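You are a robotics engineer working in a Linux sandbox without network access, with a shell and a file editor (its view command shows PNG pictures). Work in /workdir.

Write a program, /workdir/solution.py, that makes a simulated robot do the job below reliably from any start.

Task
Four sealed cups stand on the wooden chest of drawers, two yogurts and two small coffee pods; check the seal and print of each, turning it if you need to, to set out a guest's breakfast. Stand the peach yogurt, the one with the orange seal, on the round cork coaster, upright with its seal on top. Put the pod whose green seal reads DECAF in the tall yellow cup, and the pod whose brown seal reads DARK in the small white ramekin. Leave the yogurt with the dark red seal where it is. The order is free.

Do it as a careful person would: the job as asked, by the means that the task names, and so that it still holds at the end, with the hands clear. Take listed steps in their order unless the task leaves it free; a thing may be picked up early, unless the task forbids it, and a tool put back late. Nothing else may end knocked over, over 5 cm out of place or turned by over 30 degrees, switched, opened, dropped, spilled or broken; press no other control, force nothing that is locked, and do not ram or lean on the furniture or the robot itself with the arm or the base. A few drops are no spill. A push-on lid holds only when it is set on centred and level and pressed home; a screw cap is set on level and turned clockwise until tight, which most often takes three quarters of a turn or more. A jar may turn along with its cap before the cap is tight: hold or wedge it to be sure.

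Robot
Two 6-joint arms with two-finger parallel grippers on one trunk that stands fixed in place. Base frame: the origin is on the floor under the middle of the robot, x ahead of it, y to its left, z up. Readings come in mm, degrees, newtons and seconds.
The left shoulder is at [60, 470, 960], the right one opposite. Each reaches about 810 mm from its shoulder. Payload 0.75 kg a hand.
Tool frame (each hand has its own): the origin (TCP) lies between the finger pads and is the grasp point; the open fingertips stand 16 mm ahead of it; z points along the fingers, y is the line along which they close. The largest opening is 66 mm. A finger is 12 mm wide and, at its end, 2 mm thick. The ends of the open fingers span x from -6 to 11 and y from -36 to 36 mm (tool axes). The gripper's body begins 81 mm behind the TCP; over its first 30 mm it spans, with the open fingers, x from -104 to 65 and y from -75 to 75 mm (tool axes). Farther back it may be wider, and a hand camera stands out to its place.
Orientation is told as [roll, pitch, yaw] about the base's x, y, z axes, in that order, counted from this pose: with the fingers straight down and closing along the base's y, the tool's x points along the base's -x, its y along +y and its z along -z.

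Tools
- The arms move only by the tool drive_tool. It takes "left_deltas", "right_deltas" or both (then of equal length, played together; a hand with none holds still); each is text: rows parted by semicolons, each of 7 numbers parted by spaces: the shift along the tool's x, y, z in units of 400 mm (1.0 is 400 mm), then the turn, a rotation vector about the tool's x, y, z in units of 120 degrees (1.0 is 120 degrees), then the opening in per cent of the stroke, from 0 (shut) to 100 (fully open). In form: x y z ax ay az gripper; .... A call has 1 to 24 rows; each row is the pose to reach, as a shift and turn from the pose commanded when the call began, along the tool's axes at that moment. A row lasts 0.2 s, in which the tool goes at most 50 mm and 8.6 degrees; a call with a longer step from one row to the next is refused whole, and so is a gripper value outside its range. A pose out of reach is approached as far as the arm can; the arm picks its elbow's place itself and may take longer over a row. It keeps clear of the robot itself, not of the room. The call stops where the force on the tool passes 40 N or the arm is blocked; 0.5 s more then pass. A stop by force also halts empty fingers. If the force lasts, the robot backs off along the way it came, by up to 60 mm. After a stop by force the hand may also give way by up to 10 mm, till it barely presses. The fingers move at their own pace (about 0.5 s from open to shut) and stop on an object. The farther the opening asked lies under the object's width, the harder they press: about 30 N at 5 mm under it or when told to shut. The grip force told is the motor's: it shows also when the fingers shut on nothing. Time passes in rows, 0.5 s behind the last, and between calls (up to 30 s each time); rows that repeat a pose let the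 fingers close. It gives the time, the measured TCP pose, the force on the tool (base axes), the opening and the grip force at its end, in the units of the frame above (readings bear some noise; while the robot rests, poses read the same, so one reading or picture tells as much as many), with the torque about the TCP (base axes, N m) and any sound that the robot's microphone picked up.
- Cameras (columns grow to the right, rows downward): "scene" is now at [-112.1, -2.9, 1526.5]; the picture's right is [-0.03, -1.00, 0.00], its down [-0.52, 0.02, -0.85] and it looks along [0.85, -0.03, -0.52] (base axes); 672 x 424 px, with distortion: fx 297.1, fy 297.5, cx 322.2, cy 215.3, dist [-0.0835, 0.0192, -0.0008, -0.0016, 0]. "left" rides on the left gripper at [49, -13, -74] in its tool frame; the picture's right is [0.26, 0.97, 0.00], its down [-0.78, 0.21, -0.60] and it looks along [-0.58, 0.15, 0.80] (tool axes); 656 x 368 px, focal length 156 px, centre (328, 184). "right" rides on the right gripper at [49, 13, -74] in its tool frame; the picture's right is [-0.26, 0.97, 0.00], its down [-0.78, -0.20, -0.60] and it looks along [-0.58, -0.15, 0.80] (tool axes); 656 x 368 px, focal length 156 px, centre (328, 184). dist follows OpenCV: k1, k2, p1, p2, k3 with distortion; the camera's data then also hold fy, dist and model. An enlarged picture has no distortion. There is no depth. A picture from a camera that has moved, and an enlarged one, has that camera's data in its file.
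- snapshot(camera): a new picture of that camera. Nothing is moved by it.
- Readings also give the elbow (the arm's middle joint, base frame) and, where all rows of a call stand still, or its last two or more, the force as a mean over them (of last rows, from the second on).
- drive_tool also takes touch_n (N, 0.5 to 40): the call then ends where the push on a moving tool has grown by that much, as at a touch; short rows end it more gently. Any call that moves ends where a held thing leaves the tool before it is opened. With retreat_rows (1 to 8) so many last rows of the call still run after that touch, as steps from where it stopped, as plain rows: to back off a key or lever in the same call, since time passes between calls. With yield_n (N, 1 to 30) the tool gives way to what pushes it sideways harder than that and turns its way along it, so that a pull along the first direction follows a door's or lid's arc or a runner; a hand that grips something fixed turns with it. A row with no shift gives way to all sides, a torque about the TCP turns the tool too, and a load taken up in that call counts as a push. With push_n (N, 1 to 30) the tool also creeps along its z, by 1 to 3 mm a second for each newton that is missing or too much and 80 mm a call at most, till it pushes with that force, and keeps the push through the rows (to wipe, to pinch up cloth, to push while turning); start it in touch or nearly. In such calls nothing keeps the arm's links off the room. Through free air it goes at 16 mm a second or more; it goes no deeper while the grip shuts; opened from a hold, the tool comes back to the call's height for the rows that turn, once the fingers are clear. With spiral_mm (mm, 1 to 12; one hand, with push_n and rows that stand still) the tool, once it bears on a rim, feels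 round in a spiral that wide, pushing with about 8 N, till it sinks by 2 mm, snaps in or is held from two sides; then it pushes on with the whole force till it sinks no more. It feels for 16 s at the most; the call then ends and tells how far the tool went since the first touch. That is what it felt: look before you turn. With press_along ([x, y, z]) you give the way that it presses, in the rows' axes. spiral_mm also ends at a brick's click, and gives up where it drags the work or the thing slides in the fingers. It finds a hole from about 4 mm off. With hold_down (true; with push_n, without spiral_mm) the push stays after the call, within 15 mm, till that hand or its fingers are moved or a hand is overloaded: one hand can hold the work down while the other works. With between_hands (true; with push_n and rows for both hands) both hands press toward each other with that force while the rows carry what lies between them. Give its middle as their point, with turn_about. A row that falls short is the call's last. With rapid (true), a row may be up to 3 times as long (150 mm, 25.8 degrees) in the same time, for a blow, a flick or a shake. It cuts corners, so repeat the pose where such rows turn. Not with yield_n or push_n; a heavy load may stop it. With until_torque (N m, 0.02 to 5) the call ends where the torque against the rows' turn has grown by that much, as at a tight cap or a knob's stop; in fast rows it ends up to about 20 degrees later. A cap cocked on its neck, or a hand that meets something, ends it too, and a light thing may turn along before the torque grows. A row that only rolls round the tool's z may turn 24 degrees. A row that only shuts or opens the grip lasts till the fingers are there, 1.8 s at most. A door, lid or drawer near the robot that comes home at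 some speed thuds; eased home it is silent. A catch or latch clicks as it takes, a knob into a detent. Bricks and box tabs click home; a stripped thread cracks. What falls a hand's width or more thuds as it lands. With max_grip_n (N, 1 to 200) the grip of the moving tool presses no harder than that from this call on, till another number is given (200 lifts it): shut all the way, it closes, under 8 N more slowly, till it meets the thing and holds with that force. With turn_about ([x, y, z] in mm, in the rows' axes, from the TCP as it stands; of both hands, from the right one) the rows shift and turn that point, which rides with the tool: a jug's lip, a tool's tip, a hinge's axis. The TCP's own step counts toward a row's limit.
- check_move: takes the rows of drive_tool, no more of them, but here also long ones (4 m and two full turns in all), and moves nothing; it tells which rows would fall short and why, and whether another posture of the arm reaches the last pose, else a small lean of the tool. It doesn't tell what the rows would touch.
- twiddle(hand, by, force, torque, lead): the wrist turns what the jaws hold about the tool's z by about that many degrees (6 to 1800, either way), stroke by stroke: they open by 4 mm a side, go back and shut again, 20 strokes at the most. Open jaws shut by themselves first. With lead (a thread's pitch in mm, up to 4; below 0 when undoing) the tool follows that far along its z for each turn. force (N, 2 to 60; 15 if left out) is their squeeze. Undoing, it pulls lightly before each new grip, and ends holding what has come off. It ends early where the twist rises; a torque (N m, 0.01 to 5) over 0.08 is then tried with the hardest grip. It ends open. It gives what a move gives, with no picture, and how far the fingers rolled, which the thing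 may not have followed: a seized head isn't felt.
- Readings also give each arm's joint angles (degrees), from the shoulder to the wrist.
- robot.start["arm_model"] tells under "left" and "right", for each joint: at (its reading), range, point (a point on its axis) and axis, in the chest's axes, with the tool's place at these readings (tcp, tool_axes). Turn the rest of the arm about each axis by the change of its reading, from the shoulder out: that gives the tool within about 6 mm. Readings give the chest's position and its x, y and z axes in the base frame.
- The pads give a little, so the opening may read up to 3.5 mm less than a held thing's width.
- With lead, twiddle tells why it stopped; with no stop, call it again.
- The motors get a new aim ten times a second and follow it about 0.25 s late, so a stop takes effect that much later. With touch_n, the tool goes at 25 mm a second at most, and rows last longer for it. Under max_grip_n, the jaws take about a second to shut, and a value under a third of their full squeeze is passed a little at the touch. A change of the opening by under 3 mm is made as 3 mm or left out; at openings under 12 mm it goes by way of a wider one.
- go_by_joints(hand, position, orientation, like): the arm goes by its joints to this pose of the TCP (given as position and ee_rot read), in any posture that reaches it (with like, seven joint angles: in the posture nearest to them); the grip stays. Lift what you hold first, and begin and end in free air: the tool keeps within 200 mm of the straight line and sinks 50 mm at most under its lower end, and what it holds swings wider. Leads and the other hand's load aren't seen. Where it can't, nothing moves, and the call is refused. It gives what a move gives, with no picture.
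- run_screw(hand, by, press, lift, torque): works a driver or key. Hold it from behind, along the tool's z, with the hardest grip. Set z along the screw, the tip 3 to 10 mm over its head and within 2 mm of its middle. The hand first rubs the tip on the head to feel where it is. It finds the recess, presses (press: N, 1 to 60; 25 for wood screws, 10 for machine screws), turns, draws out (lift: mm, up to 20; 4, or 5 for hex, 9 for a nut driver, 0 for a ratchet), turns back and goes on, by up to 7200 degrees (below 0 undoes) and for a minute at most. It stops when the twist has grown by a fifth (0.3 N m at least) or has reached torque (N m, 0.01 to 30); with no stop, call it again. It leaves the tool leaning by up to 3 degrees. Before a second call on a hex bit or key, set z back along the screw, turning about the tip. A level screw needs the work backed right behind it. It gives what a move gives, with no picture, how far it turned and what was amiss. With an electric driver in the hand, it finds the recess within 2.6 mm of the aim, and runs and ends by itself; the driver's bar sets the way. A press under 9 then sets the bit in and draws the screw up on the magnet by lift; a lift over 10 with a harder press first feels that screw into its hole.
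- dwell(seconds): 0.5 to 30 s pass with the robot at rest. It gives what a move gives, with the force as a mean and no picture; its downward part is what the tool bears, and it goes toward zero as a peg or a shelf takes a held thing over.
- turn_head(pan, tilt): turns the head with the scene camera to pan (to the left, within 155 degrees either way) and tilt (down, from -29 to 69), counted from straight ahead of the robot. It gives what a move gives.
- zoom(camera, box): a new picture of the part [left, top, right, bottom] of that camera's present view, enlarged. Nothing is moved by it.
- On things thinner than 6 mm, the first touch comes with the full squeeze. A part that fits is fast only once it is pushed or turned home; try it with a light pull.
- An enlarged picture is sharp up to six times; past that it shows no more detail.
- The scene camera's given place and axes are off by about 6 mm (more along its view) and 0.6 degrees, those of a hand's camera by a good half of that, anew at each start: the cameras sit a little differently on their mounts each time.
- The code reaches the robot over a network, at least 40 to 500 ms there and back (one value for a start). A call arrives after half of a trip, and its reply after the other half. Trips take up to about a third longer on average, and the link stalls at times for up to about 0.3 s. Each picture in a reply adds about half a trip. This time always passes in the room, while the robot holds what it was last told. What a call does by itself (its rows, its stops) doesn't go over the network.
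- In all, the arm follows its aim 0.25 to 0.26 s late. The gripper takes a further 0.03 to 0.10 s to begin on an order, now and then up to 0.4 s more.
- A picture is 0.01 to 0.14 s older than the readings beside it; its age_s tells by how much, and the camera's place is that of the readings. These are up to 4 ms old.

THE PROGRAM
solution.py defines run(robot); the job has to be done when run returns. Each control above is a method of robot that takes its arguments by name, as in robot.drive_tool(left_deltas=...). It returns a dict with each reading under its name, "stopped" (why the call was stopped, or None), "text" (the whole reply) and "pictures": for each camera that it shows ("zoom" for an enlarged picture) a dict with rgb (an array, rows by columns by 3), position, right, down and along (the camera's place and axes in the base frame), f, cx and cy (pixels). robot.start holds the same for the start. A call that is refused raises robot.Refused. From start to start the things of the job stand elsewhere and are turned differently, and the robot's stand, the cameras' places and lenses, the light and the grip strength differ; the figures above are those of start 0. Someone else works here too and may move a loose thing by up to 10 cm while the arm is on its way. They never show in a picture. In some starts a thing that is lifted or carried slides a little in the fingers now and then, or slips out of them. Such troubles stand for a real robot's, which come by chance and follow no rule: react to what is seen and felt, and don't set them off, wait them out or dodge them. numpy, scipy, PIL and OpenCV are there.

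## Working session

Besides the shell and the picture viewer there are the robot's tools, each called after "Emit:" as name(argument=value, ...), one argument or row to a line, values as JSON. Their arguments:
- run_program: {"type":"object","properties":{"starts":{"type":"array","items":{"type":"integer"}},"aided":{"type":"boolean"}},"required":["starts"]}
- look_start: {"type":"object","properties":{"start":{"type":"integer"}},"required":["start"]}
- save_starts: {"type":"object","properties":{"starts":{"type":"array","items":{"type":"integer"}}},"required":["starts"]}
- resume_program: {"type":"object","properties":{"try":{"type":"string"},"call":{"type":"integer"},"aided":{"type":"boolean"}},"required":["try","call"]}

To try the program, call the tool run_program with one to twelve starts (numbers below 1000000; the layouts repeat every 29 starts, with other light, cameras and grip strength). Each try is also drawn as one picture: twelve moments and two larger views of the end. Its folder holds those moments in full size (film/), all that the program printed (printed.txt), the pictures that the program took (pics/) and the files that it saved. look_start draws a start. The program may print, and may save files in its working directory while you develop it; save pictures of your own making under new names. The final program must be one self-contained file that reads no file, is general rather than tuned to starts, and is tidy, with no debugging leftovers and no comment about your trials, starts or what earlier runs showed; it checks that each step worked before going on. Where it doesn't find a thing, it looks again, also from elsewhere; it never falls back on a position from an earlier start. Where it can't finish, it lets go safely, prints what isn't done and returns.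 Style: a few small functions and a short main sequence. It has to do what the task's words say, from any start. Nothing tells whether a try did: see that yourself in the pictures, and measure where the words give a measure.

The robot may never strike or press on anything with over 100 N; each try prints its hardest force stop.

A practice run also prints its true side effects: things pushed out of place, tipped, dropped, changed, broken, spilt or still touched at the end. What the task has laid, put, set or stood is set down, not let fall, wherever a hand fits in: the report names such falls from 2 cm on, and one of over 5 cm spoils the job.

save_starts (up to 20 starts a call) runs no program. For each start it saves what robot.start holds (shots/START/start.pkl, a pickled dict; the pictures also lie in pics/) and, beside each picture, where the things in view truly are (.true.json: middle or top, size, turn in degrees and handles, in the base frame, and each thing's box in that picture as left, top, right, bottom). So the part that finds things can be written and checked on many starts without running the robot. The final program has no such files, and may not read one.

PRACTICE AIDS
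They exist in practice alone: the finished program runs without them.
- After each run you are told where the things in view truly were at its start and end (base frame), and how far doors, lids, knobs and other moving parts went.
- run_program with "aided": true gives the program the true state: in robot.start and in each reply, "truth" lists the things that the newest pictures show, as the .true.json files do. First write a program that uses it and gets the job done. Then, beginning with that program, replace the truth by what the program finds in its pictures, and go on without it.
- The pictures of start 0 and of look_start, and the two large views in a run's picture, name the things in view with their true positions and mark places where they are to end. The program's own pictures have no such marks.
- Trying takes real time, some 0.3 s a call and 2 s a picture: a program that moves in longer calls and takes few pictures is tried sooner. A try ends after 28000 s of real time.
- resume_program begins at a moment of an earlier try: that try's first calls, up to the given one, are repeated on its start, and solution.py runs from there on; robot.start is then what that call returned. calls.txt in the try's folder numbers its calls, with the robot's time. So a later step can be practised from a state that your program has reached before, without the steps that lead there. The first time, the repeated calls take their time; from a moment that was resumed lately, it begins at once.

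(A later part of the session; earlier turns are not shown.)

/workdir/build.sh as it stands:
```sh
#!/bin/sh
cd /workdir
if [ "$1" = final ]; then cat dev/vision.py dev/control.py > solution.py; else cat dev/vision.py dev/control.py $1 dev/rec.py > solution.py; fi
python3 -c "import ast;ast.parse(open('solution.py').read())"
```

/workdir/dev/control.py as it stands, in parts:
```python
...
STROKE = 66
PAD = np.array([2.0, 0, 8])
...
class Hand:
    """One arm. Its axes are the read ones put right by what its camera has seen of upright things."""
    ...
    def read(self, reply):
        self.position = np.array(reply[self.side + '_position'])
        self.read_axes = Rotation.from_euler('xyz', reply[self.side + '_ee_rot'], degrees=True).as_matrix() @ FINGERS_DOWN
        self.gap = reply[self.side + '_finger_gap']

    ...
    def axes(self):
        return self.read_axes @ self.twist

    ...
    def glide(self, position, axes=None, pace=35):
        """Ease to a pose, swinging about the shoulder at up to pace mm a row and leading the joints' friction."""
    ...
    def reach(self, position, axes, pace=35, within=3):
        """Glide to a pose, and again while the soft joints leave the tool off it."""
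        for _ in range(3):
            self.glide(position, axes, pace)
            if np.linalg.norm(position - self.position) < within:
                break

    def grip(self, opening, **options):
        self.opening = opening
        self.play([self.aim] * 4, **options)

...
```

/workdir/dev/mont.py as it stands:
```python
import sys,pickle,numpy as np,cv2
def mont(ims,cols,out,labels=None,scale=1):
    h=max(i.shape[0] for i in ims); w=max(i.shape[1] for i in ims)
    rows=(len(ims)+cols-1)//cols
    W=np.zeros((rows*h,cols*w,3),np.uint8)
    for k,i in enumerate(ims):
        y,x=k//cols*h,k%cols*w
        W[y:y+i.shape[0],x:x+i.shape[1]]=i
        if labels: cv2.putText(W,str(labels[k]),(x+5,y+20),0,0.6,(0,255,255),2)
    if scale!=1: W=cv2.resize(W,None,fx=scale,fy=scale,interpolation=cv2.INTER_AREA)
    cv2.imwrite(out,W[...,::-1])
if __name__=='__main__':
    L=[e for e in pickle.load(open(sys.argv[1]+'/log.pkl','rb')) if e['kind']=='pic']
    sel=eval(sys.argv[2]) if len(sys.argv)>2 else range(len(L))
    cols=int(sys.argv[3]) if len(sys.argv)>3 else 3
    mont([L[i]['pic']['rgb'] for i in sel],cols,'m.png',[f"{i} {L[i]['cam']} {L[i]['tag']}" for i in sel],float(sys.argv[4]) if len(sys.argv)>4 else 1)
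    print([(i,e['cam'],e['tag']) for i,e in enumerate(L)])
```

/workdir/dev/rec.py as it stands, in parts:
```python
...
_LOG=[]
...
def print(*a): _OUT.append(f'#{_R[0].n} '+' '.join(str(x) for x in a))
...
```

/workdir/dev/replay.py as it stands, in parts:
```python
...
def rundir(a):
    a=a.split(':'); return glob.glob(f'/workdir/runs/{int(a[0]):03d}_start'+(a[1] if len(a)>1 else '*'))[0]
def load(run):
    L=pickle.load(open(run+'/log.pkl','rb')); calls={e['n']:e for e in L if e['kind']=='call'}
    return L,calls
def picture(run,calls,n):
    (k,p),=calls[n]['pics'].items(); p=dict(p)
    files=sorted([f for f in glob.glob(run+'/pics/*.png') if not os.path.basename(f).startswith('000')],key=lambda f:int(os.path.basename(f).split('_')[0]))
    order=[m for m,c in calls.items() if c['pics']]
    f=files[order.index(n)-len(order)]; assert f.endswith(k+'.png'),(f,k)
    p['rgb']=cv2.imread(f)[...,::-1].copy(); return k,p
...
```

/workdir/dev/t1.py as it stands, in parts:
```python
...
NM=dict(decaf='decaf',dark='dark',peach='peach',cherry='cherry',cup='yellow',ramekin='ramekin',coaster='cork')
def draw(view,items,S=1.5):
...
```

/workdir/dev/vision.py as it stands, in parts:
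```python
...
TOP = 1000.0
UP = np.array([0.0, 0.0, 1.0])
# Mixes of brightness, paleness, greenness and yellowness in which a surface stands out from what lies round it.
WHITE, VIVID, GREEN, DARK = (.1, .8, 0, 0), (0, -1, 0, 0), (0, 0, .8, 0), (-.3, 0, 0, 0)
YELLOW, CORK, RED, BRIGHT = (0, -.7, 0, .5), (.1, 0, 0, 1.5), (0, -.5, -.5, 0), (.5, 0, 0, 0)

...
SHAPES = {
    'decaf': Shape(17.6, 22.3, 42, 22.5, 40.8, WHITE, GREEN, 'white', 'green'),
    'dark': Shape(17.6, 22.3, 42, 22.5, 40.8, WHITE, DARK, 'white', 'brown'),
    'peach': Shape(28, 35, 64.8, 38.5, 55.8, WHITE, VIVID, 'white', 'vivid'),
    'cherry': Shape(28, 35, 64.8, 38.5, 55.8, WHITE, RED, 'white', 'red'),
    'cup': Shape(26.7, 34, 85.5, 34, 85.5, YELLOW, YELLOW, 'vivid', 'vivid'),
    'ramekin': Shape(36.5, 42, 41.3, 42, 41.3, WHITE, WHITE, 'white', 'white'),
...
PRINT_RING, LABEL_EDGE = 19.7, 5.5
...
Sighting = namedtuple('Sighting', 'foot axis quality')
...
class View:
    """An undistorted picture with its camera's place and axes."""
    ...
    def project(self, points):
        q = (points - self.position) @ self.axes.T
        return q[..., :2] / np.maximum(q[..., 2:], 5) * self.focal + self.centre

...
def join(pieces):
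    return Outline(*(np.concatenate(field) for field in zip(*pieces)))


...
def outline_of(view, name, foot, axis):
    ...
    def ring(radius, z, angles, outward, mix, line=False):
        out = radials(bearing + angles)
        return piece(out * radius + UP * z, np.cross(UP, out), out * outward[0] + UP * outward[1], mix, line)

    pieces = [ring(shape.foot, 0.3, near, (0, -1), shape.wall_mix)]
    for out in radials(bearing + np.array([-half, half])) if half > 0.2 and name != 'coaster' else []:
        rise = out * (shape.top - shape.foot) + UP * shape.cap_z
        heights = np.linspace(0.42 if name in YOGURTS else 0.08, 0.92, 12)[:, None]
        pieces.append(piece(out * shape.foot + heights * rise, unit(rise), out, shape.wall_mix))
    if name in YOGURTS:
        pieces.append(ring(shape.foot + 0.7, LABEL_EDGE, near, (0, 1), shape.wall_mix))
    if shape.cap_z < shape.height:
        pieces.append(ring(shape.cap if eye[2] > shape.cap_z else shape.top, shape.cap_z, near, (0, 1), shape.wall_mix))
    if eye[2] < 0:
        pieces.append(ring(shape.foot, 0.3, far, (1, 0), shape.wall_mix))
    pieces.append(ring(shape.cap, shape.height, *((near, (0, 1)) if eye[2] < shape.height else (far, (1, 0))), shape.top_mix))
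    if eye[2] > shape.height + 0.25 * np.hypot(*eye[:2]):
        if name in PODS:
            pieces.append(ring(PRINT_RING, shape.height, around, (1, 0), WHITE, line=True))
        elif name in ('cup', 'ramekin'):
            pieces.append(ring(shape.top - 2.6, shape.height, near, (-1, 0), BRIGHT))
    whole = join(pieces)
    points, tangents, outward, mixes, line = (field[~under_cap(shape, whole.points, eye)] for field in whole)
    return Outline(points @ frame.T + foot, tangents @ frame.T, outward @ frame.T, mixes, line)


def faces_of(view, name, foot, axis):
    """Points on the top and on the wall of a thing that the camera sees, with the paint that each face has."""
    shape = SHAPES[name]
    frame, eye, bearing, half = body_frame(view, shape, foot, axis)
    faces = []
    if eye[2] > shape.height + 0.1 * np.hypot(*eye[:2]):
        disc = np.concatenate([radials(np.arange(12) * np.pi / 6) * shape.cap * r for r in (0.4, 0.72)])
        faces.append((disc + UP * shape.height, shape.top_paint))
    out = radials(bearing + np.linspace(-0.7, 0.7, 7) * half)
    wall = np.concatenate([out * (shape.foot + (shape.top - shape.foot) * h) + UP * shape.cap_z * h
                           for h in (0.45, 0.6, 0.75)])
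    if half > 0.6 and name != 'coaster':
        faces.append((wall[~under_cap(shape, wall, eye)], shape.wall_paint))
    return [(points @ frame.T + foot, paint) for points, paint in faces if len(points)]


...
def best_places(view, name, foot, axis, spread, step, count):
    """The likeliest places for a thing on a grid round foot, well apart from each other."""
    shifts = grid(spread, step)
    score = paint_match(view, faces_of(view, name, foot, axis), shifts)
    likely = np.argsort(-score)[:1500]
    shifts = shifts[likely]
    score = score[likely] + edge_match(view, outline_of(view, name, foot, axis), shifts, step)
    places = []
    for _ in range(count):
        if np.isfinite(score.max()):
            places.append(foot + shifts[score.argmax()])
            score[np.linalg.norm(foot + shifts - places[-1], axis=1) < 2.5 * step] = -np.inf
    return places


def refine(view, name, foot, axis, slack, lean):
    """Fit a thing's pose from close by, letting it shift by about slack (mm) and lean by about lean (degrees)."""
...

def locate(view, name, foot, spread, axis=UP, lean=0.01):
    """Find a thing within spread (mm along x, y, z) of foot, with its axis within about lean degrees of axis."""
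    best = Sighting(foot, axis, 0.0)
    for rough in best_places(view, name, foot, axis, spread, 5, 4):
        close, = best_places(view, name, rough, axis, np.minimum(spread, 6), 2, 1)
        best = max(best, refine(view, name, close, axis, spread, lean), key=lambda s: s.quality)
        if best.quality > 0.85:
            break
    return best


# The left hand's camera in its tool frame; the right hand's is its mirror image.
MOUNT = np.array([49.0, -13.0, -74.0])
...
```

```bash
cd /workdir && cat > dev/exp1.py <<'E'
FORCE,DEPTH=8,0
def run(robot):
    h=Hand(robot,'right'); axes=h.axes
    def T(tag):
        r=_LOG[-1]['r']; t=[x for x in r['truth'] if x['name'][:4]=='dark']
        print('NOTE',tag,r['time'],h.position[2],h.gap,r['right_gripper_force'],[((np.array(x['centre'])-h.position).round().tolist(),x['tilt']) for x in t])
    home=h.position-UP*DEPTH
    if DEPTH: h.glide(home,axes)
    for k in range(4):
        try:
            h.grip(0,max_grip_n=FORCE); T('grip')
            for d,pace in (([0,0,20],10),([0,0,55],20),([0,-80,55],25),([0,0,55],25),([0,0,0],10)):
                h.glide(home+d,axes,pace); T(d)
            h.grip(STROKE)
        except Trouble as t:
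            T('LOST'); h.grip(STROKE)
            t=[x for x in _LOG[-1]['r']['truth'] if x['name'][:4]=='dark'][0]
            if t['tilt']>10: break
            home=np.array(t['centre'])+[-1,-4,21-DEPTH]-axes@PAD
            h.glide(home-40*axes[:,2],axes); h.reach(home,axes)
E
./build.sh dev/exp1.py
```

```text
(no output)
```

Emit:
resume_program(
  try="007_start18",
  call=47,
  aided=true,
)

```text
start 18: the program ran to its end; ended at 154 s after 28 calls; force stops 0; side effects: none; picture: runs/009_start18/film.png
truly, at the start (base frame, mm): peach yogurt cup middle [360.0, -20.0, 1033.0], turned 90.0 degrees; cork coaster middle [373.0, 80.0, 1004.0], turned 90.0 degrees; decaf coffee pod middle [341.0, 188.0, 1021.0], turned 112.0 degrees; yellow child cup middle [510.0, -54.0, 1043.0], turned 102.0 degrees; dark coffee pod middle [341.0, -206.0, 1021.0], turned 111.0 degrees; ramekin middle [370.0, -120.0, 1021.0], turned 90.0 degrees; pantry right door middle [305.0, 666.0, 1044.0], turned to 0.0 degrees (shut 0.0, open 100.0); cherry yogurt cup middle [500.0, -200.0, 1033.0], turned 90.0 degrees; blue napkin middle [528.0, -211.0, 1000.0], its own corners [[389.0, -69.0, 1001.0], [386.0, -340.0, 1001.0], [659.0, -348.0, 1002.0], [662.0, -77.0, 1002.0]], 100% lying open
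truly, at the end (base frame, mm): peach yogurt cup middle [360.0, -20.0, 1033.0], turned 90.0 degrees; cork coaster middle [373.0, 80.0, 1004.0], turned 90.0 degrees; yellow child cup middle [510.0, -55.0, 1043.0], turned 101.0 degrees; dark coffee pod middle [340.0, -202.0, 1021.0], turned 117.0 degrees; ramekin middle [370.0, -120.0, 1021.0], turned 90.0 degrees; cherry yogurt cup middle [500.0, -200.0, 1033.0], turned 90.0 degrees; blue napkin middle [528.0, -211.0, 1000.0], its own corners [[389.0, -69.0, 1001.0], [386.0, -340.0, 1001.0], [659.0, -348.0, 1002.0], [662.0, -77.0, 1002.0]], 100% lying open; linen chest top drawer middle [424.0, -40.0, 862.0], slid to 0.0 (shut 0.0, open 280.0); pantry right door middle [305.0, 666.0, 1044.0], turned to 0.0 degrees (shut 0.0, open 100.0); orange napkin middle [528.0, 129.0, 1001.0], its own corners [[389.0, 270.0, 1001.0], [386.0, 0.0, 1001.0], [659.0, -8.0, 1001.0], [662.0, 263.0, 1001.0]], 100% lying open
truly, parts that move: pantry right door turns from 0 (shut) to 100 (open) degrees: 0 at the start, 0 to 0 on the way, 0 at the end; linen chest top drawer slides from 0 (shut) to 280 (open) mm: 0 at the start, 0 to 0 on the way, 0 at the end; linen chest second drawer slides from 0 (shut) to 280 (open) mm: -0 at the start, -0 to -0 on the way, -0 at the end
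#1 NOTE grip 93.7 1052.0 43.2 6.6 [([2.0, 5.0, -30.0], 0)]
#2 NOTE [0, 0, 20] 95.3 1082.1 43.2 6.9 [([3.0, 5.0, -30.0], 1)]
#3 NOTE [0, 0, 55] 97.0 1113.0 43.2 6.9 [([4.0, 5.0, -30.0], 1)]
#4 NOTE [0, -80, 55] 99.0 1116.2 43.2 6.6 [([4.0, 5.0, -30.0], 2)]
#5 NOTE [0, 0, 55] 101.0 1118.5 43.2 7.0 [([3.0, 5.0, -30.0], 2)]
#6 NOTE [0, 0, 0] 104.0 1053.7 43.2 6.0 [([3.0, 4.0, -31.0], 1)]
#8 NOTE grip 109.5 1053.4 42.6 6.4 [([4.0, 6.0, -31.0], 2)]
#9 NOTE [0, 0, 20] 111.1 1078.0 42.6 6.3 [([4.0, 6.0, -32.0], 1)]
#10 NOTE [0, 0, 55] 112.7 1113.8 42.6 6.8 [([4.0, 6.0, -32.0], 1)]
#11 NOTE [0, -80, 55] 114.8 1116.2 42.6 6.6 [([4.0, 6.0, -31.0], 1)]
#12 NOTE [0, 0, 55] 116.8 1121.3 42.6 6.2 [([4.0, 7.0, -31.0], 1)]
#13 NOTE [0, 0, 0] 120.0 1056.4 42.6 6.6 [([4.0, 6.0, -31.0], 1)]
#15 NOTE grip 125.5 1055.9 42.6 6.9 [([3.0, 5.0, -35.0], 0)]
#16 NOTE [0, 0, 20] 127.1 1077.1 42.6 6.9 [([4.0, 6.0, -34.0], 1)]
#17 NOTE [0, 0, 55] 128.7 1112.3 42.6 6.9 [([4.0, 6.0, -34.0], 1)]
#18 NOTE [0, -80, 55] 130.7 1114.7 42.6 6.6 [([5.0, 6.0, -35.0], 2)]
#19 NOTE [0, 0, 55] 132.7 1119.0 42.6 6.9 [([3.0, 6.0, -33.0], 4)]
#20 NOTE [0, 0, 0] 135.8 1055.7 42.6 6.6 [([2.0, 6.0, -34.0], 4)]
#22 NOTE grip 141.4 1055.6 42.6 7.5 [([2.0, 6.0, -34.0], 4)]
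#23 NOTE [0, 0, 20] 143.0 1076.8 42.6 6.8 [([2.0, 6.0, -34.0], 4)]
#24 NOTE [0, 0, 55] 144.8 1118.2 42.6 7.0 [([2.0, 6.0, -33.0], 4)]
#25 NOTE [0, -80, 55] 146.8 1115.7 42.6 6.8 [([3.0, 6.0, -33.0], 4)]
#26 NOTE [0, 0, 55] 148.8 1117.1 42.6 6.5 [([2.0, 7.0, -33.0], 4)]
#27 NOTE [0, 0, 0] 151.8 1056.7 42.6 6.7 [([2.0, 6.0, -34.0], 5)]
```

```bash
cd /workdir && python3 - <<'E'
s=open('dev/vision.py').read()
def rep(a,b):
    global s
    assert s.count(a)==1,(s.count(a),a); s=s.replace(a,b)
rep("WHITE, VIVID, GREEN, DARK = (.1, .8, 0, 0),","WHITE, VIVID, GREEN, DARK = (0, .7, .5, 0),")
rep("""YELLOW, YELLOW, 'vivid', 'vivid')""","""YELLOW, YELLOW, 'vivid', None)""")
rep("    if eye[2] > shape.height + 0.1 * np.hypot(*eye[:2]):\n        disc","    if shape.top_paint and eye[2] > shape.height + 0.3 * np.hypot(*eye[:2]):\n        disc")
rep("""        pieces.append(ring(shape.foot + 0.7, LABEL_EDGE, near, (0, 1), shape.wall_mix))""","""        pieces.append(ring(shape.foot + 0.7, LABEL_EDGE, near, (0, 1), PALE))""")
rep("shape.cap_z, near, (0, 1), shape.wall_mix))","shape.cap_z, near, (0, 1), PALE))")
rep("around, (1, 0), WHITE, line=True)","around, (1, 0), PALE, line=True)")
rep("YELLOW, CORK, RED, BRIGHT = (0, -.7, 0, .5), (.1, 0, 0, 1.5), (0, -.5, -.5, 0), (.5, 0, 0, 0)","YELLOW, CORK, RED = (0, -.7, 0, .5), (.1, 0, 0, 1.5), (0, -.5, -.5, 0)\nBRIGHT, PALE = (.5, 0, 0, 0), (.1, .8, 0, 0)")
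a=s.index("def locate("); b=s.index("# The left hand's camera")
s=s[:a]+'''def locate(view, name, foot, spread, axis=UP, lean=0.01):
    """Find a thing within spread (mm along x, y, z) of foot, with its axis within about lean degrees of axis."""
    best = Sighting(foot, axis, 0.0)
    for rough in best_places(view, name, foot, axis, spread, 5, 8):
        for close in best_places(view, name, rough, axis, np.minimum(spread, 6), 2, 1):
            best = max(best, refine(view, name, close, axis, np.divide(spread, 2), lean), key=lambda s: s.quality)
        if best.quality > 0.88:
            break
    return best


'''+s[b:]
rep("""    likely = np.argsort(-score)[:1500]
""","""    likely = np.argsort(-score)[:min(1500, (score > 0.3).sum())]
    if not len(likely):
        return []
""")
open('dev/vision.py','w').write(s)
E
cat > dev/evals.py <<'E'
import sys,time; sys.path.insert(0,'/workdir/dev')
from replay import *
from t1 import NM
np.set_printoptions(suppress=True,precision=1,linewidth=200)
def surveys(run):
    L,calls=load(run); T={}; cur=[]
    for n,c in calls.items():
        for t in c['r'].get('truth') or []:
            for k,v in NM.items():
                if t['name'].startswith(v): T[k]=t
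        if c['pics'] and 'zoom' in c['pics'] and c['kw']['camera']=='scene':
            cur.append((n,picture(run,calls,n)[1]))
            if len(cur)==3: yield cur,dict(T); cur=[]
        elif c['pics']: cur=[]
if __name__=='__main__':
  ims=[];lab=[]; Z=float(sys.argv[1]); which=eval(sys.argv[2])
  for a in sys.argv[3:]:
    S=list(surveys(rundir(a)))
    for cur,T in [S[i] for i in which]:
        good={};bad={}; t0=time.time()
        for (n,p),y in zip(cur,(-240,40,320)):
            v=View(p)
            for k in SHAPES:
                s=locate(v,k,np.array([490,y,TOP]),[190,170,Z]); e=(s.foot-T[k]['centre'])*[1,1,0]+[0,0,s.foot[2]-TOP]
                d=good if np.hypot(*e[:2])<30 else bad
                if s.quality>d.get(k,(0,))[0]: d[k]=(s.quality,e,v,s)
        print(a,n,'%.0fs'%(time.time()-t0),' '.join(f"{k[:4]} {good[k][0]:.2f}{good[k][1].round().astype(int)}" if k in good else f'{k[:4]} --' for k in SHAPES),'| false',' '.join(f'{k[:4]} {b[0]:.2f}' for k,b in bad.items() if b[0]>.3))
        for k,(q,e,v,s) in good.items():
            if q<.7:
                u=(v.project(s.foot+UP*SHAPES[k].height/2)*2).astype(int); im=np.pad(draw(v,[(k,s)],2),((120,120),(120,120),(0,0))); ims.append(im[u[1]:u[1]+240,u[0]:u[0]+240].copy()); lab.append(f'{a} {k[:4]} {q:.2f}')
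  if ims: mont(ims[:21],7,'/workdir/m.png',lab)
E
python3 dev/evals.py 0 "[0,-1]" 6:0 7:1 7:2 7:4 7:18
```

```text
6:0 8 6s deca 0.85[6 7 0] dark 0.77[7 1 0] peac 0.56[5 4 0] cher 0.82[8 2 0] cup 0.64[8 5 0] rame 0.94[6 3 0] coas 1.00[6 5 0] | false 
6:0 124 5s deca -- dark 0.56[12  2  0] peac 0.64[11  7  0] cher 0.80[8 2 0] cup 0.76[8 5 0] rame 0.90[6 3 0] coas -- | false coas 0.30
7:1 9 6s deca 0.80[15 -1  0] dark 0.77[ 11 -11   0] peac 0.59[12 -6  0] cher 0.84[ 14 -11   0] cup 0.54[ 14 -10   0] rame 0.93[11 -9  0] coas 0.98[13 -5  0] | false coas 0.34
7:1 94 5s deca -- dark 0.50[19 -8  0] peac 0.65[12 -7  0] cher 0.84[ 14 -11   0] cup 0.52[16 -8  0] rame 0.90[12 -9  0] coas 0.98[13 -5  0] | false 
7:2 8 5s deca 1.00[ -8 -17   0] dark 0.97[-6 -6  0] peac 0.76[ -7 -11   0] cher 0.71[-9 -8  0] cup 0.71[-13 -13   0] rame 0.67[-7 -9  0] coas 0.46[ -6 -13   0] | false coas 0.35
7:2 100 6s deca -- dark 0.81[-2 -9  0] peac 0.67[ -9 -11   0] cher 0.70[-9 -8  0] cup -- rame 0.66[-6 -9  0] coas 0.46[ -7 -12   0] | false coas 0.30
7:4 8 6s deca 0.88[11 -7  0] dark 0.71[ 12 -14   0] peac 0.58[ 10 -10   0] cher 0.84[ 14 -14   0] cup 0.80[ 16 -10   0] rame 0.89[ 11 -12   0] coas 0.98[11 -9  0] | false coas 0.30
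7:4 104 7s deca 0.87[11 -7  0] dark 0.50[ 19 -12   0] peac 0.66[17 -6  0] cher 0.79[ 14 -14   0] cup 0.82[ 16 -10   0] rame 0.87[ 11 -12   0] coas -- | false 
7:18 9 5s deca 0.98[  0 -11   0] dark 0.88[  0 -12   0] peac 0.64[ -1 -11   0] cher 0.83[  0 -12   0] cup 0.69[  1 -11   0] rame 0.97[ -1 -12   0] coas 0.96[ -1 -11   0] | false 
7:18 128 4s deca -- dark -- peac 0.65[  5 -10   0] cher 0.78[  0 -12   0] cup 0.62[  1 -12   0] rame 0.94[ -1 -12   0] coas -- | false 
```

```bash
cd /workdir && ls . dev runs && cat build.sh && cat dev/vision.py
```

```text
.:
build.sh
dev
m.png
m1.png
pics
runs
shots
solution.py
start0
tab.py

dev:
a1.py
a2.py
a3.py
a4.py
a5.py
control.py
control_v1.py
e1.py
evalh.py
evals.py
exp1.py
joint.py
lagplot.py
lib.py
mont.py
motion.py
rec.py
replay.py
show.py
t1.py
vision.py
vision_v1.py

runs:
002_start1
004_start0
005_start0
006_start0
007_start1
007_start18
007_start2
007_start4
008_start18
009_start18
#!/bin/sh
cd /workdir
if [ "$1" = final ]; then cat dev/vision.py dev/control.py > solution.py; else cat dev/vision.py dev/control.py $1 dev/rec.py > solution.py; fi
python3 -c "import ast;ast.parse(open('solution.py').read())"
from collections import namedtuple

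import cv2
import numpy as np
from scipy.spatial.transform import Rotation

TOP = 1000.0
UP = np.array([0.0, 0.0, 1.0])

# Mixes of brightness, paleness, greenness and yellowness in which a surface stands out from what lies round it.
WHITE, VIVID, GREEN, DARK = (0, .7, .5, 0), (0, -1, 0, 0), (0, 0, .8, 0), (-.3, 0, 0, 0)
YELLOW, CORK, RED = (0, -.7, 0, .5), (.1, 0, 0, 1.5), (0, -.5, -.5, 0)
BRIGHT, PALE = (.5, 0, 0, 0), (.1, .8, 0, 0)

# A body of revolution: radii at its foot and top, height, and the radius and lower edge of its cap.
Shape = namedtuple('Shape', 'foot top height cap cap_z wall_mix top_mix wall_paint top_paint')
SHAPES = {
    'decaf': Shape(17.6, 22.3, 42, 22.5, 40.8, WHITE, GREEN, 'white', 'green'),
    'dark': Shape(17.6, 22.3, 42, 22.5, 40.8, WHITE, DARK, 'white', 'brown'),
    'peach': Shape(28, 35, 64.8, 38.5, 55.8, WHITE, VIVID, 'white', 'vivid'),
    'cherry': Shape(28, 35, 64.8, 38.5, 55.8, WHITE, RED, 'white', 'red'),
    'cup': Shape(26.7, 34, 85.5, 34, 85.5, YELLOW, YELLOW, 'vivid', None),
    'ramekin': Shape(36.5, 42, 41.3, 42, 41.3, WHITE, WHITE, 'white', 'white'),
    'coaster': Shape(47.6, 47.6, 6, 47.6, 6, CORK, CORK, 'cork', 'cork'),
}
PODS, YOGURTS = ('decaf', 'dark'), ('peach', 'cherry')
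PRINT_RING, LABEL_EDGE = 19.7, 5.5

# Edge points with their tangents, outward directions and colour mixes; a line is a thin bright stripe.
Outline = namedtuple('Outline', 'points tangents outward mixes line')
Sighting = namedtuple('Sighting', 'foot axis quality')


def unit(v):
    return v / np.linalg.norm(v, axis=-1, keepdims=True)


def turn_onto(a, b):
    """The smallest rotation that takes direction a to direction b."""
    return Rotation.align_vectors([b], [a])[0].as_matrix()


def grid(spread, step):
    axes = [np.arange(-int(s / step), int(s / step) + 1) * step for s in spread]
    return np.stack(np.meshgrid(*axes), -1).reshape(-1, 3).astype(float)


class View:
    """An undistorted picture with its camera's place and axes."""

    def __init__(self, picture, position=None, axes=None):
        self.rgb = cv2.GaussianBlur(picture['rgb'].astype(np.float32), (0, 0), 0.7)
        (red, green, blue), most = cv2.split(self.rgb), self.rgb.max(2) + 20
        self.tones = cv2.merge([np.log(most), self.rgb.min(2) / most, (green - red) / (green + red + 20),
                                np.clip((green - blue) / (abs(red - blue) + 15), 0, 1)])
        self.position = picture['position'] if position is None else position
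        self.axes = np.array([picture[k] for k in ('right', 'down', 'along')]) if axes is None else axes
        self.focal, self.centre = picture['f'], np.array([picture['cx'], picture['cy']])
        self.clear = np.pad(np.ones(np.subtract(self.rgb.shape[:2], 4), np.uint8), 2)
        hue, sat, val = cv2.split(cv2.cvtColor(cv2.GaussianBlur(self.rgb, (0, 0), 0.8) / 255, cv2.COLOR_RGB2HSV))
        self.paints = {
            'white': (sat < 0.3) & (val > 0.28),
            'green': (hue > 85) & (hue < 175) & (sat > 0.2),
            'brown': ((hue < 45) | (hue > 345)) & (sat > 0.15) & (val < 0.38),
            'red': ((hue > 320) | (hue < 5)) & (sat > 0.5),
            'vivid': (hue > 20) & (hue < 58) & (sat > 0.75),
            'cork': (hue > 22) & (hue < 45) & (sat > 0.3) & (sat < 0.88) & (val > 0.25),
        }

    def project(self, points):
        q = (points - self.position) @ self.axes.T
        return q[..., :2] / np.maximum(q[..., 2:], 5) * self.focal + self.centre

    def pixels_per_mm(self, point):
        return self.focal / max((point - self.position) @ self.axes[2], 30)

    def hide(self, points, margin=3):
        """Leave out of every fit what lies behind the convex body of these points."""
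        hull = cv2.convexHull(self.project(points).astype(np.int32))
        cv2.fillConvexPoly(self.clear, hull, 0)
        cv2.polylines(self.clear, [hull], True, 0, 2 * margin)

    def at(self, image, uv):
        u = np.clip(uv[..., 0].astype(int), 0, image.shape[1] - 1)
        v = np.clip(uv[..., 1].astype(int), 0, image.shape[0] - 1)
        return image[v, u]

    def tones_at(self, uv):
        return cv2.remap(self.tones, (uv - 0.5).astype(np.float32), None, cv2.INTER_LINEAR, borderMode=cv2.BORDER_REPLICATE)

    def normals(self, outline):
        uv = self.project(outline.points)
        normals = unit((self.project(outline.points + outline.tangents) - uv)[:, ::-1] * [1, -1] + 1e-9)
        outward = ((self.project(outline.points + outline.outward) - uv) * normals).sum(1, keepdims=True)
        return np.where(outward < 0, -normals, normals)


def join(pieces):
    return Outline(*(np.concatenate(field) for field in zip(*pieces)))


def piece(points, tangents, outward, mix, line=False):
    n = len(points)
    return Outline(points, *(np.broadcast_to(v, (n, np.shape(v)[-1])) for v in (tangents, outward, mix)), np.full(n, line))


def radials(angles):
    return np.stack([np.cos(angles), np.sin(angles), 0 * angles], -1)


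def body_frame(view, shape, foot, axis):
    """The body's axes, the camera's place in them, its bearing and the half angle of the wall that it sees."""
    frame = turn_onto(UP, axis)
    eye = (view.position - foot) @ frame
    cone = shape.foot + (shape.top - shape.foot) * eye[2] / shape.cap_z
    return frame, eye, np.arctan2(eye[1], eye[0]), np.arccos(np.clip(cone / (np.hypot(*eye[:2]) + 1e-6), -1, 1))


def under_cap(shape, points, eye):
    """Which points the cap hides from a camera above it."""
    if eye[2] < shape.cap_z + 1:
        return np.zeros(len(points), bool)
    through = points + (eye - points) * ((shape.cap_z - points[:, 2:]) / (eye[2] - points[:, 2:]))
    return (points[:, 2] < shape.cap_z - 0.1) & (np.hypot(*through[:, :2].T) < shape.cap + 0.5)


def outline_of(view, name, foot, axis):
    """The edges that a thing shows to the camera."""
    shape = SHAPES[name]
    frame, eye, bearing, half = body_frame(view, shape, foot, axis)
    around = np.linspace(-np.pi, np.pi, 48, endpoint=False)
    near, far = around[abs(around) < half - 0.15], around[abs(around) > half + 0.05]

    def ring(radius, z, angles, outward, mix, line=False):
        out = radials(bearing + angles)
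        return piece(out * radius + UP * z, np.cross(UP, out), out * outward[0] + UP * outward[1], mix, line)

    pieces = [ring(shape.foot, 0.3, near, (0, -1), shape.wall_mix)]
    for out in radials(bearing + np.array([-half, half])) if half > 0.2 and name != 'coaster' else []:
        rise = out * (shape.top - shape.foot) + UP * shape.cap_z
        heights = np.linspace(0.42 if name in YOGURTS else 0.08, 0.92, 12)[:, None]
        pieces.append(piece(out * shape.foot + heights * rise, unit(rise), out, shape.wall_mix))
    if name in YOGURTS:
        pieces.append(ring(shape.foot + 0.7, LABEL_EDGE, near, (0, 1), PALE))
    if shape.cap_z < shape.height:
        pieces.append(ring(shape.cap if eye[2] > shape.cap_z else shape.top, shape.cap_z, near, (0, 1), PALE))
    if eye[2] < 0:
        pieces.append(ring(shape.foot, 0.3, far, (1, 0), shape.wall_mix))
    pieces.append(ring(shape.cap, shape.height, *((near, (0, 1)) if eye[2] < shape.height else (far, (1, 0))), shape.top_mix))
    if eye[2] > shape.height + 0.25 * np.hypot(*eye[:2]):
        if name in PODS:
            pieces.append(ring(PRINT_RING, shape.height, around, (1, 0), PALE, line=True))
        elif name in ('cup', 'ramekin'):
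            pieces.append(ring(shape.top - 2.6, shape.height, near, (-1, 0), BRIGHT))
    whole = join(pieces)
    points, tangents, outward, mixes, line = (field[~under_cap(shape, whole.points, eye)] for field in whole)
    return Outline(points @ frame.T + foot, tangents @ frame.T, outward @ frame.T, mixes, line)


def faces_of(view, name, foot, axis):
    """Points on the top and on the wall of a thing that the camera sees, with the paint that each face has."""
    shape = SHAPES[name]
    frame, eye, bearing, half = body_frame(view, shape, foot, axis)
    faces = []
    if shape.top_paint and eye[2] > shape.height + 0.3 * np.hypot(*eye[:2]):
        disc = np.concatenate([radials(np.arange(12) * np.pi / 6) * shape.cap * r for r in (0.4, 0.72)])
        faces.append((disc + UP * shape.height, shape.top_paint))
    out = radials(bearing + np.linspace(-0.7, 0.7, 7) * half)
    wall = np.concatenate([out * (shape.foot + (shape.top - shape.foot) * h) + UP * shape.cap_z * h
                           for h in (0.45, 0.6, 0.75)])
    if half > 0.6 and name != 'coaster':
        faces.append((wall[~under_cap(shape, wall, eye)], shape.wall_paint))
    return [(points @ frame.T + foot, paint) for points, paint in faces if len(points)]


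def paint_match(view, faces, shifts):
    """For each shift, the share of the right paint on the worst face."""
    match = np.ones(len(shifts))
    for points, paint in faces:
        uv = view.project(points + shifts[:, None])
        seen = view.at(view.clear, uv)
        match = np.minimum(match, ((view.at(view.paints[paint], uv) * seen).sum(1) + 1.5) / (seen.sum(1) + 3))
    return match


def edge_match(view, outline, shifts, reach):
    """For each shift, how well the outline's steps lie within reach (mm) of steps in the picture."""
    steps = ~outline.line
    across = view.normals(outline)[steps] * max(1.5, reach * view.pixels_per_mm(outline.points.mean(0)))
    uv = view.project(outline.points[steps] + shifts[:, None])
    tones = np.stack([(view.tones_at(uv + k * across) * outline.mixes[steps]).sum(-1) for k in (-1, -0.33, 0.33, 1)])
    contrast = np.maximum(tones[0] - tones[2], tones[1] - tones[3])
    seen = view.at(view.clear, uv)
    return (np.clip(contrast / 0.15, -0.5, 1) * seen + 0.4 * (1 - seen)).mean(1)


def nearest_edges(view, outline, reach):
    """The strongest fitting edge across each outline point: its pixel, the normal, and whether it is seen and found."""
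    uv, normals = view.project(outline.points), view.normals(outline)
    scale = view.pixels_per_mm(outline.points.mean(0))
    offsets = np.linspace(-1, 1, 33) * max(1.5, reach * scale)
    across = normals[:, None] * max(1.2, 0.6 * scale) * np.where(outline.line, 1.4, 1)[:, None, None]
    spots = uv[:, None] + offsets[:, None] * normals[:, None]
    inside, middle, outside = ((view.tones_at(spots + k * across) * outline.mixes[:, None]).sum(-1) for k in (-1, 0, 1))
    response = np.where(outline.line[:, None], middle - np.maximum(inside, outside), inside - outside)
    rows, best = np.arange(len(uv)), response.argmax(1)
    seen = view.at(view.clear, spots[rows, best]) > 0
    return spots[rows, best], normals, seen, seen & (response[rows, best] > 0.04) & (best > 0) & (best < len(offsets) - 1)


def fit(view, outline_at, guess, sigma, reaches=(3, 2, 1.5, 1.5)):
    """Fit the parameters of outline_at to the picture's edges; give them and the share of the outline found."""
    state, sigma = np.array(guess, float), np.array(sigma, float)
    quality = 0.0
    for reach in reaches:
        outline, motions = outline_at(state)
        if len(outline.points) < 12:
            return state, 0.0
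        edges, normals, seen, found = nearest_edges(view, outline, reach)
        uv = view.project(outline.points)
        slopes = np.stack([((view.project(outline.points + 0.1 * m) - uv) * normals).sum(1) * 10 for m in motions], 1)
        misses, step = ((edges - uv) * normals).sum(1), np.zeros(len(state))
        noise = max(0.45, 0.35 * view.pixels_per_mm(outline.points.mean(0)))
        for width in (4, 2, 1.5, 1.5):
            weights = found / (1 + ((misses - slopes @ step) / (width * noise)) ** 2) / (3 * noise) ** 2
            step = np.linalg.solve(slopes.T @ (slopes * weights[:, None]) + np.diag(sigma ** -2),
                                   slopes.T @ (weights * misses) - (state - guess) / sigma ** 2)
        state += step
        quality = (found & (abs(misses - slopes @ step) < 2.5 * noise)).sum() / max(seen.sum(), 0.5 * len(seen))
    return state, quality


def best_places(view, name, foot, axis, spread, step, count):
    """The likeliest places for a thing on a grid round foot, well apart from each other."""
    shifts = grid(spread, step)
    score = paint_match(view, faces_of(view, name, foot, axis), shifts)
    likely = np.argsort(-score)[:min(1500, (score > 0.3).sum())]
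    if not len(likely):
        return []
    shifts = shifts[likely]
    score = score[likely] + edge_match(view, outline_of(view, name, foot, axis), shifts, step)
    places = []
    for _ in range(count):
        if np.isfinite(score.max()):
            places.append(foot + shifts[score.argmax()])
            score[np.linalg.norm(foot + shifts - places[-1], axis=1) < 2.5 * step] = -np.inf
    return places


def refine(view, name, foot, axis, slack, lean):
    """Fit a thing's pose from close by, letting it shift by about slack (mm) and lean by about lean (degrees)."""
    frame, middle = turn_onto(UP, axis), SHAPES[name].height * 0.7

    def pose(state):
        leaning = Rotation.from_rotvec(frame[:, :2] @ state[3:], degrees=True).apply(axis)
        return foot + (axis - leaning) * middle + state[:3], leaning

    def outline_at(state):
        base, leaning = pose(state)
        outline = outline_of(view, name, base, leaning)
        arms = np.radians(outline.points - base - leaning * middle)
        return outline, [*np.eye(3), np.cross(frame[:, 0], arms), np.cross(frame[:, 1], arms)]

    state, quality = fit(view, outline_at, np.zeros(5), [*np.maximum(slack, 0.01), lean, lean], (4, 3, 2, 2, 1.5, 1.5))
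    paint = paint_match(view, faces_of(view, name, *pose(state)), np.zeros((1, 3)))[0]
    return Sighting(*pose(state), quality * min(1, paint / 0.45))


def locate(view, name, foot, spread, axis=UP, lean=0.01):
    """Find a thing within spread (mm along x, y, z) of foot, with its axis within about lean degrees of axis."""
    best = Sighting(foot, axis, 0.0)
    for rough in best_places(view, name, foot, axis, spread, 5, 8):
        for close in best_places(view, name, rough, axis, np.minimum(spread, 6), 2, 1):
            best = max(best, refine(view, name, close, axis, np.divide(spread, 2), lean), key=lambda s: s.quality)
        if best.quality > 0.88:
            break
    return best


# The left hand's camera in its tool frame; the right hand's is its mirror image.
MOUNT = np.array([49.0, -13.0, -74.0])
MOUNT_AXES = np.array([[.2558, .9667, 0], [-.776, .2053, -.5965], [-.5767, .1526, .8026]])
# A finger as x, distance out from its pad, z: three edges that its camera sees, and a hull round all of it.
FINGER_EDGES = np.array([[[15.1, 17.9, -16.4], [8.3, 4.2, 16.5]], [[6, .5, 16.5], [1.2, .5, 16.7]],
                         [[-2.7, .9, 12.2], [-21.5, 6.1, -40]]])
FINGER_HULL = np.array([[8.3, 0, 16.5], [8.3, 4.2, 16.5], [-1.1, 0, 16.7], [-1.1, 4.2, 16.7], [-21.5, 6, -40],
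                        [19.5, 6, -38], [19.5, 27, -38], [-21.5, 27, -40], [-24, 7, -52], [24, 7, -47], [24, 29, -47]])


def both_fingers(points, gap):
    return [(points + [0, gap / 2, 0]) * [1, side, 1] for side in (-1, 1)]


def camera_mount(side):
    if side == 'left':
        return MOUNT, MOUNT_AXES
    return MOUNT * [1, -1, 1], MOUNT_AXES * [1, -1, 1] * [[-1], [1], [1]]


def mount_from_fingers(picture, side, gap):
    """Where a hand's camera truly sits in the tool frame, from how it sees the fingers, and how sure that is."""
    nominal, axes = camera_mount(side)
    view = View(picture, nominal, axes)
    pieces = [piece(np.linspace(a, b, n), unit(b - a), np.array(out), DARK) for edges in both_fingers(FINGER_EDGES, gap)
              for (a, b), n, out in zip(edges, (20, 8, 24), ([1, 0, 0], [0, 0, 1], [-1, 0, 0]))]
    fingers = join(pieces)
    shifts = grid([12, 12, 12], 1.5)
    guess = shifts[(edge_match(view, fingers, shifts, 1.5) - 2e-4 * (shifts ** 2).sum(1)).argmax()]
    shift, quality = fit(view, lambda s: (fingers._replace(points=fingers.points + s), np.eye(3)), guess, [5, 5, 5])
    return nominal - shift, quality
```

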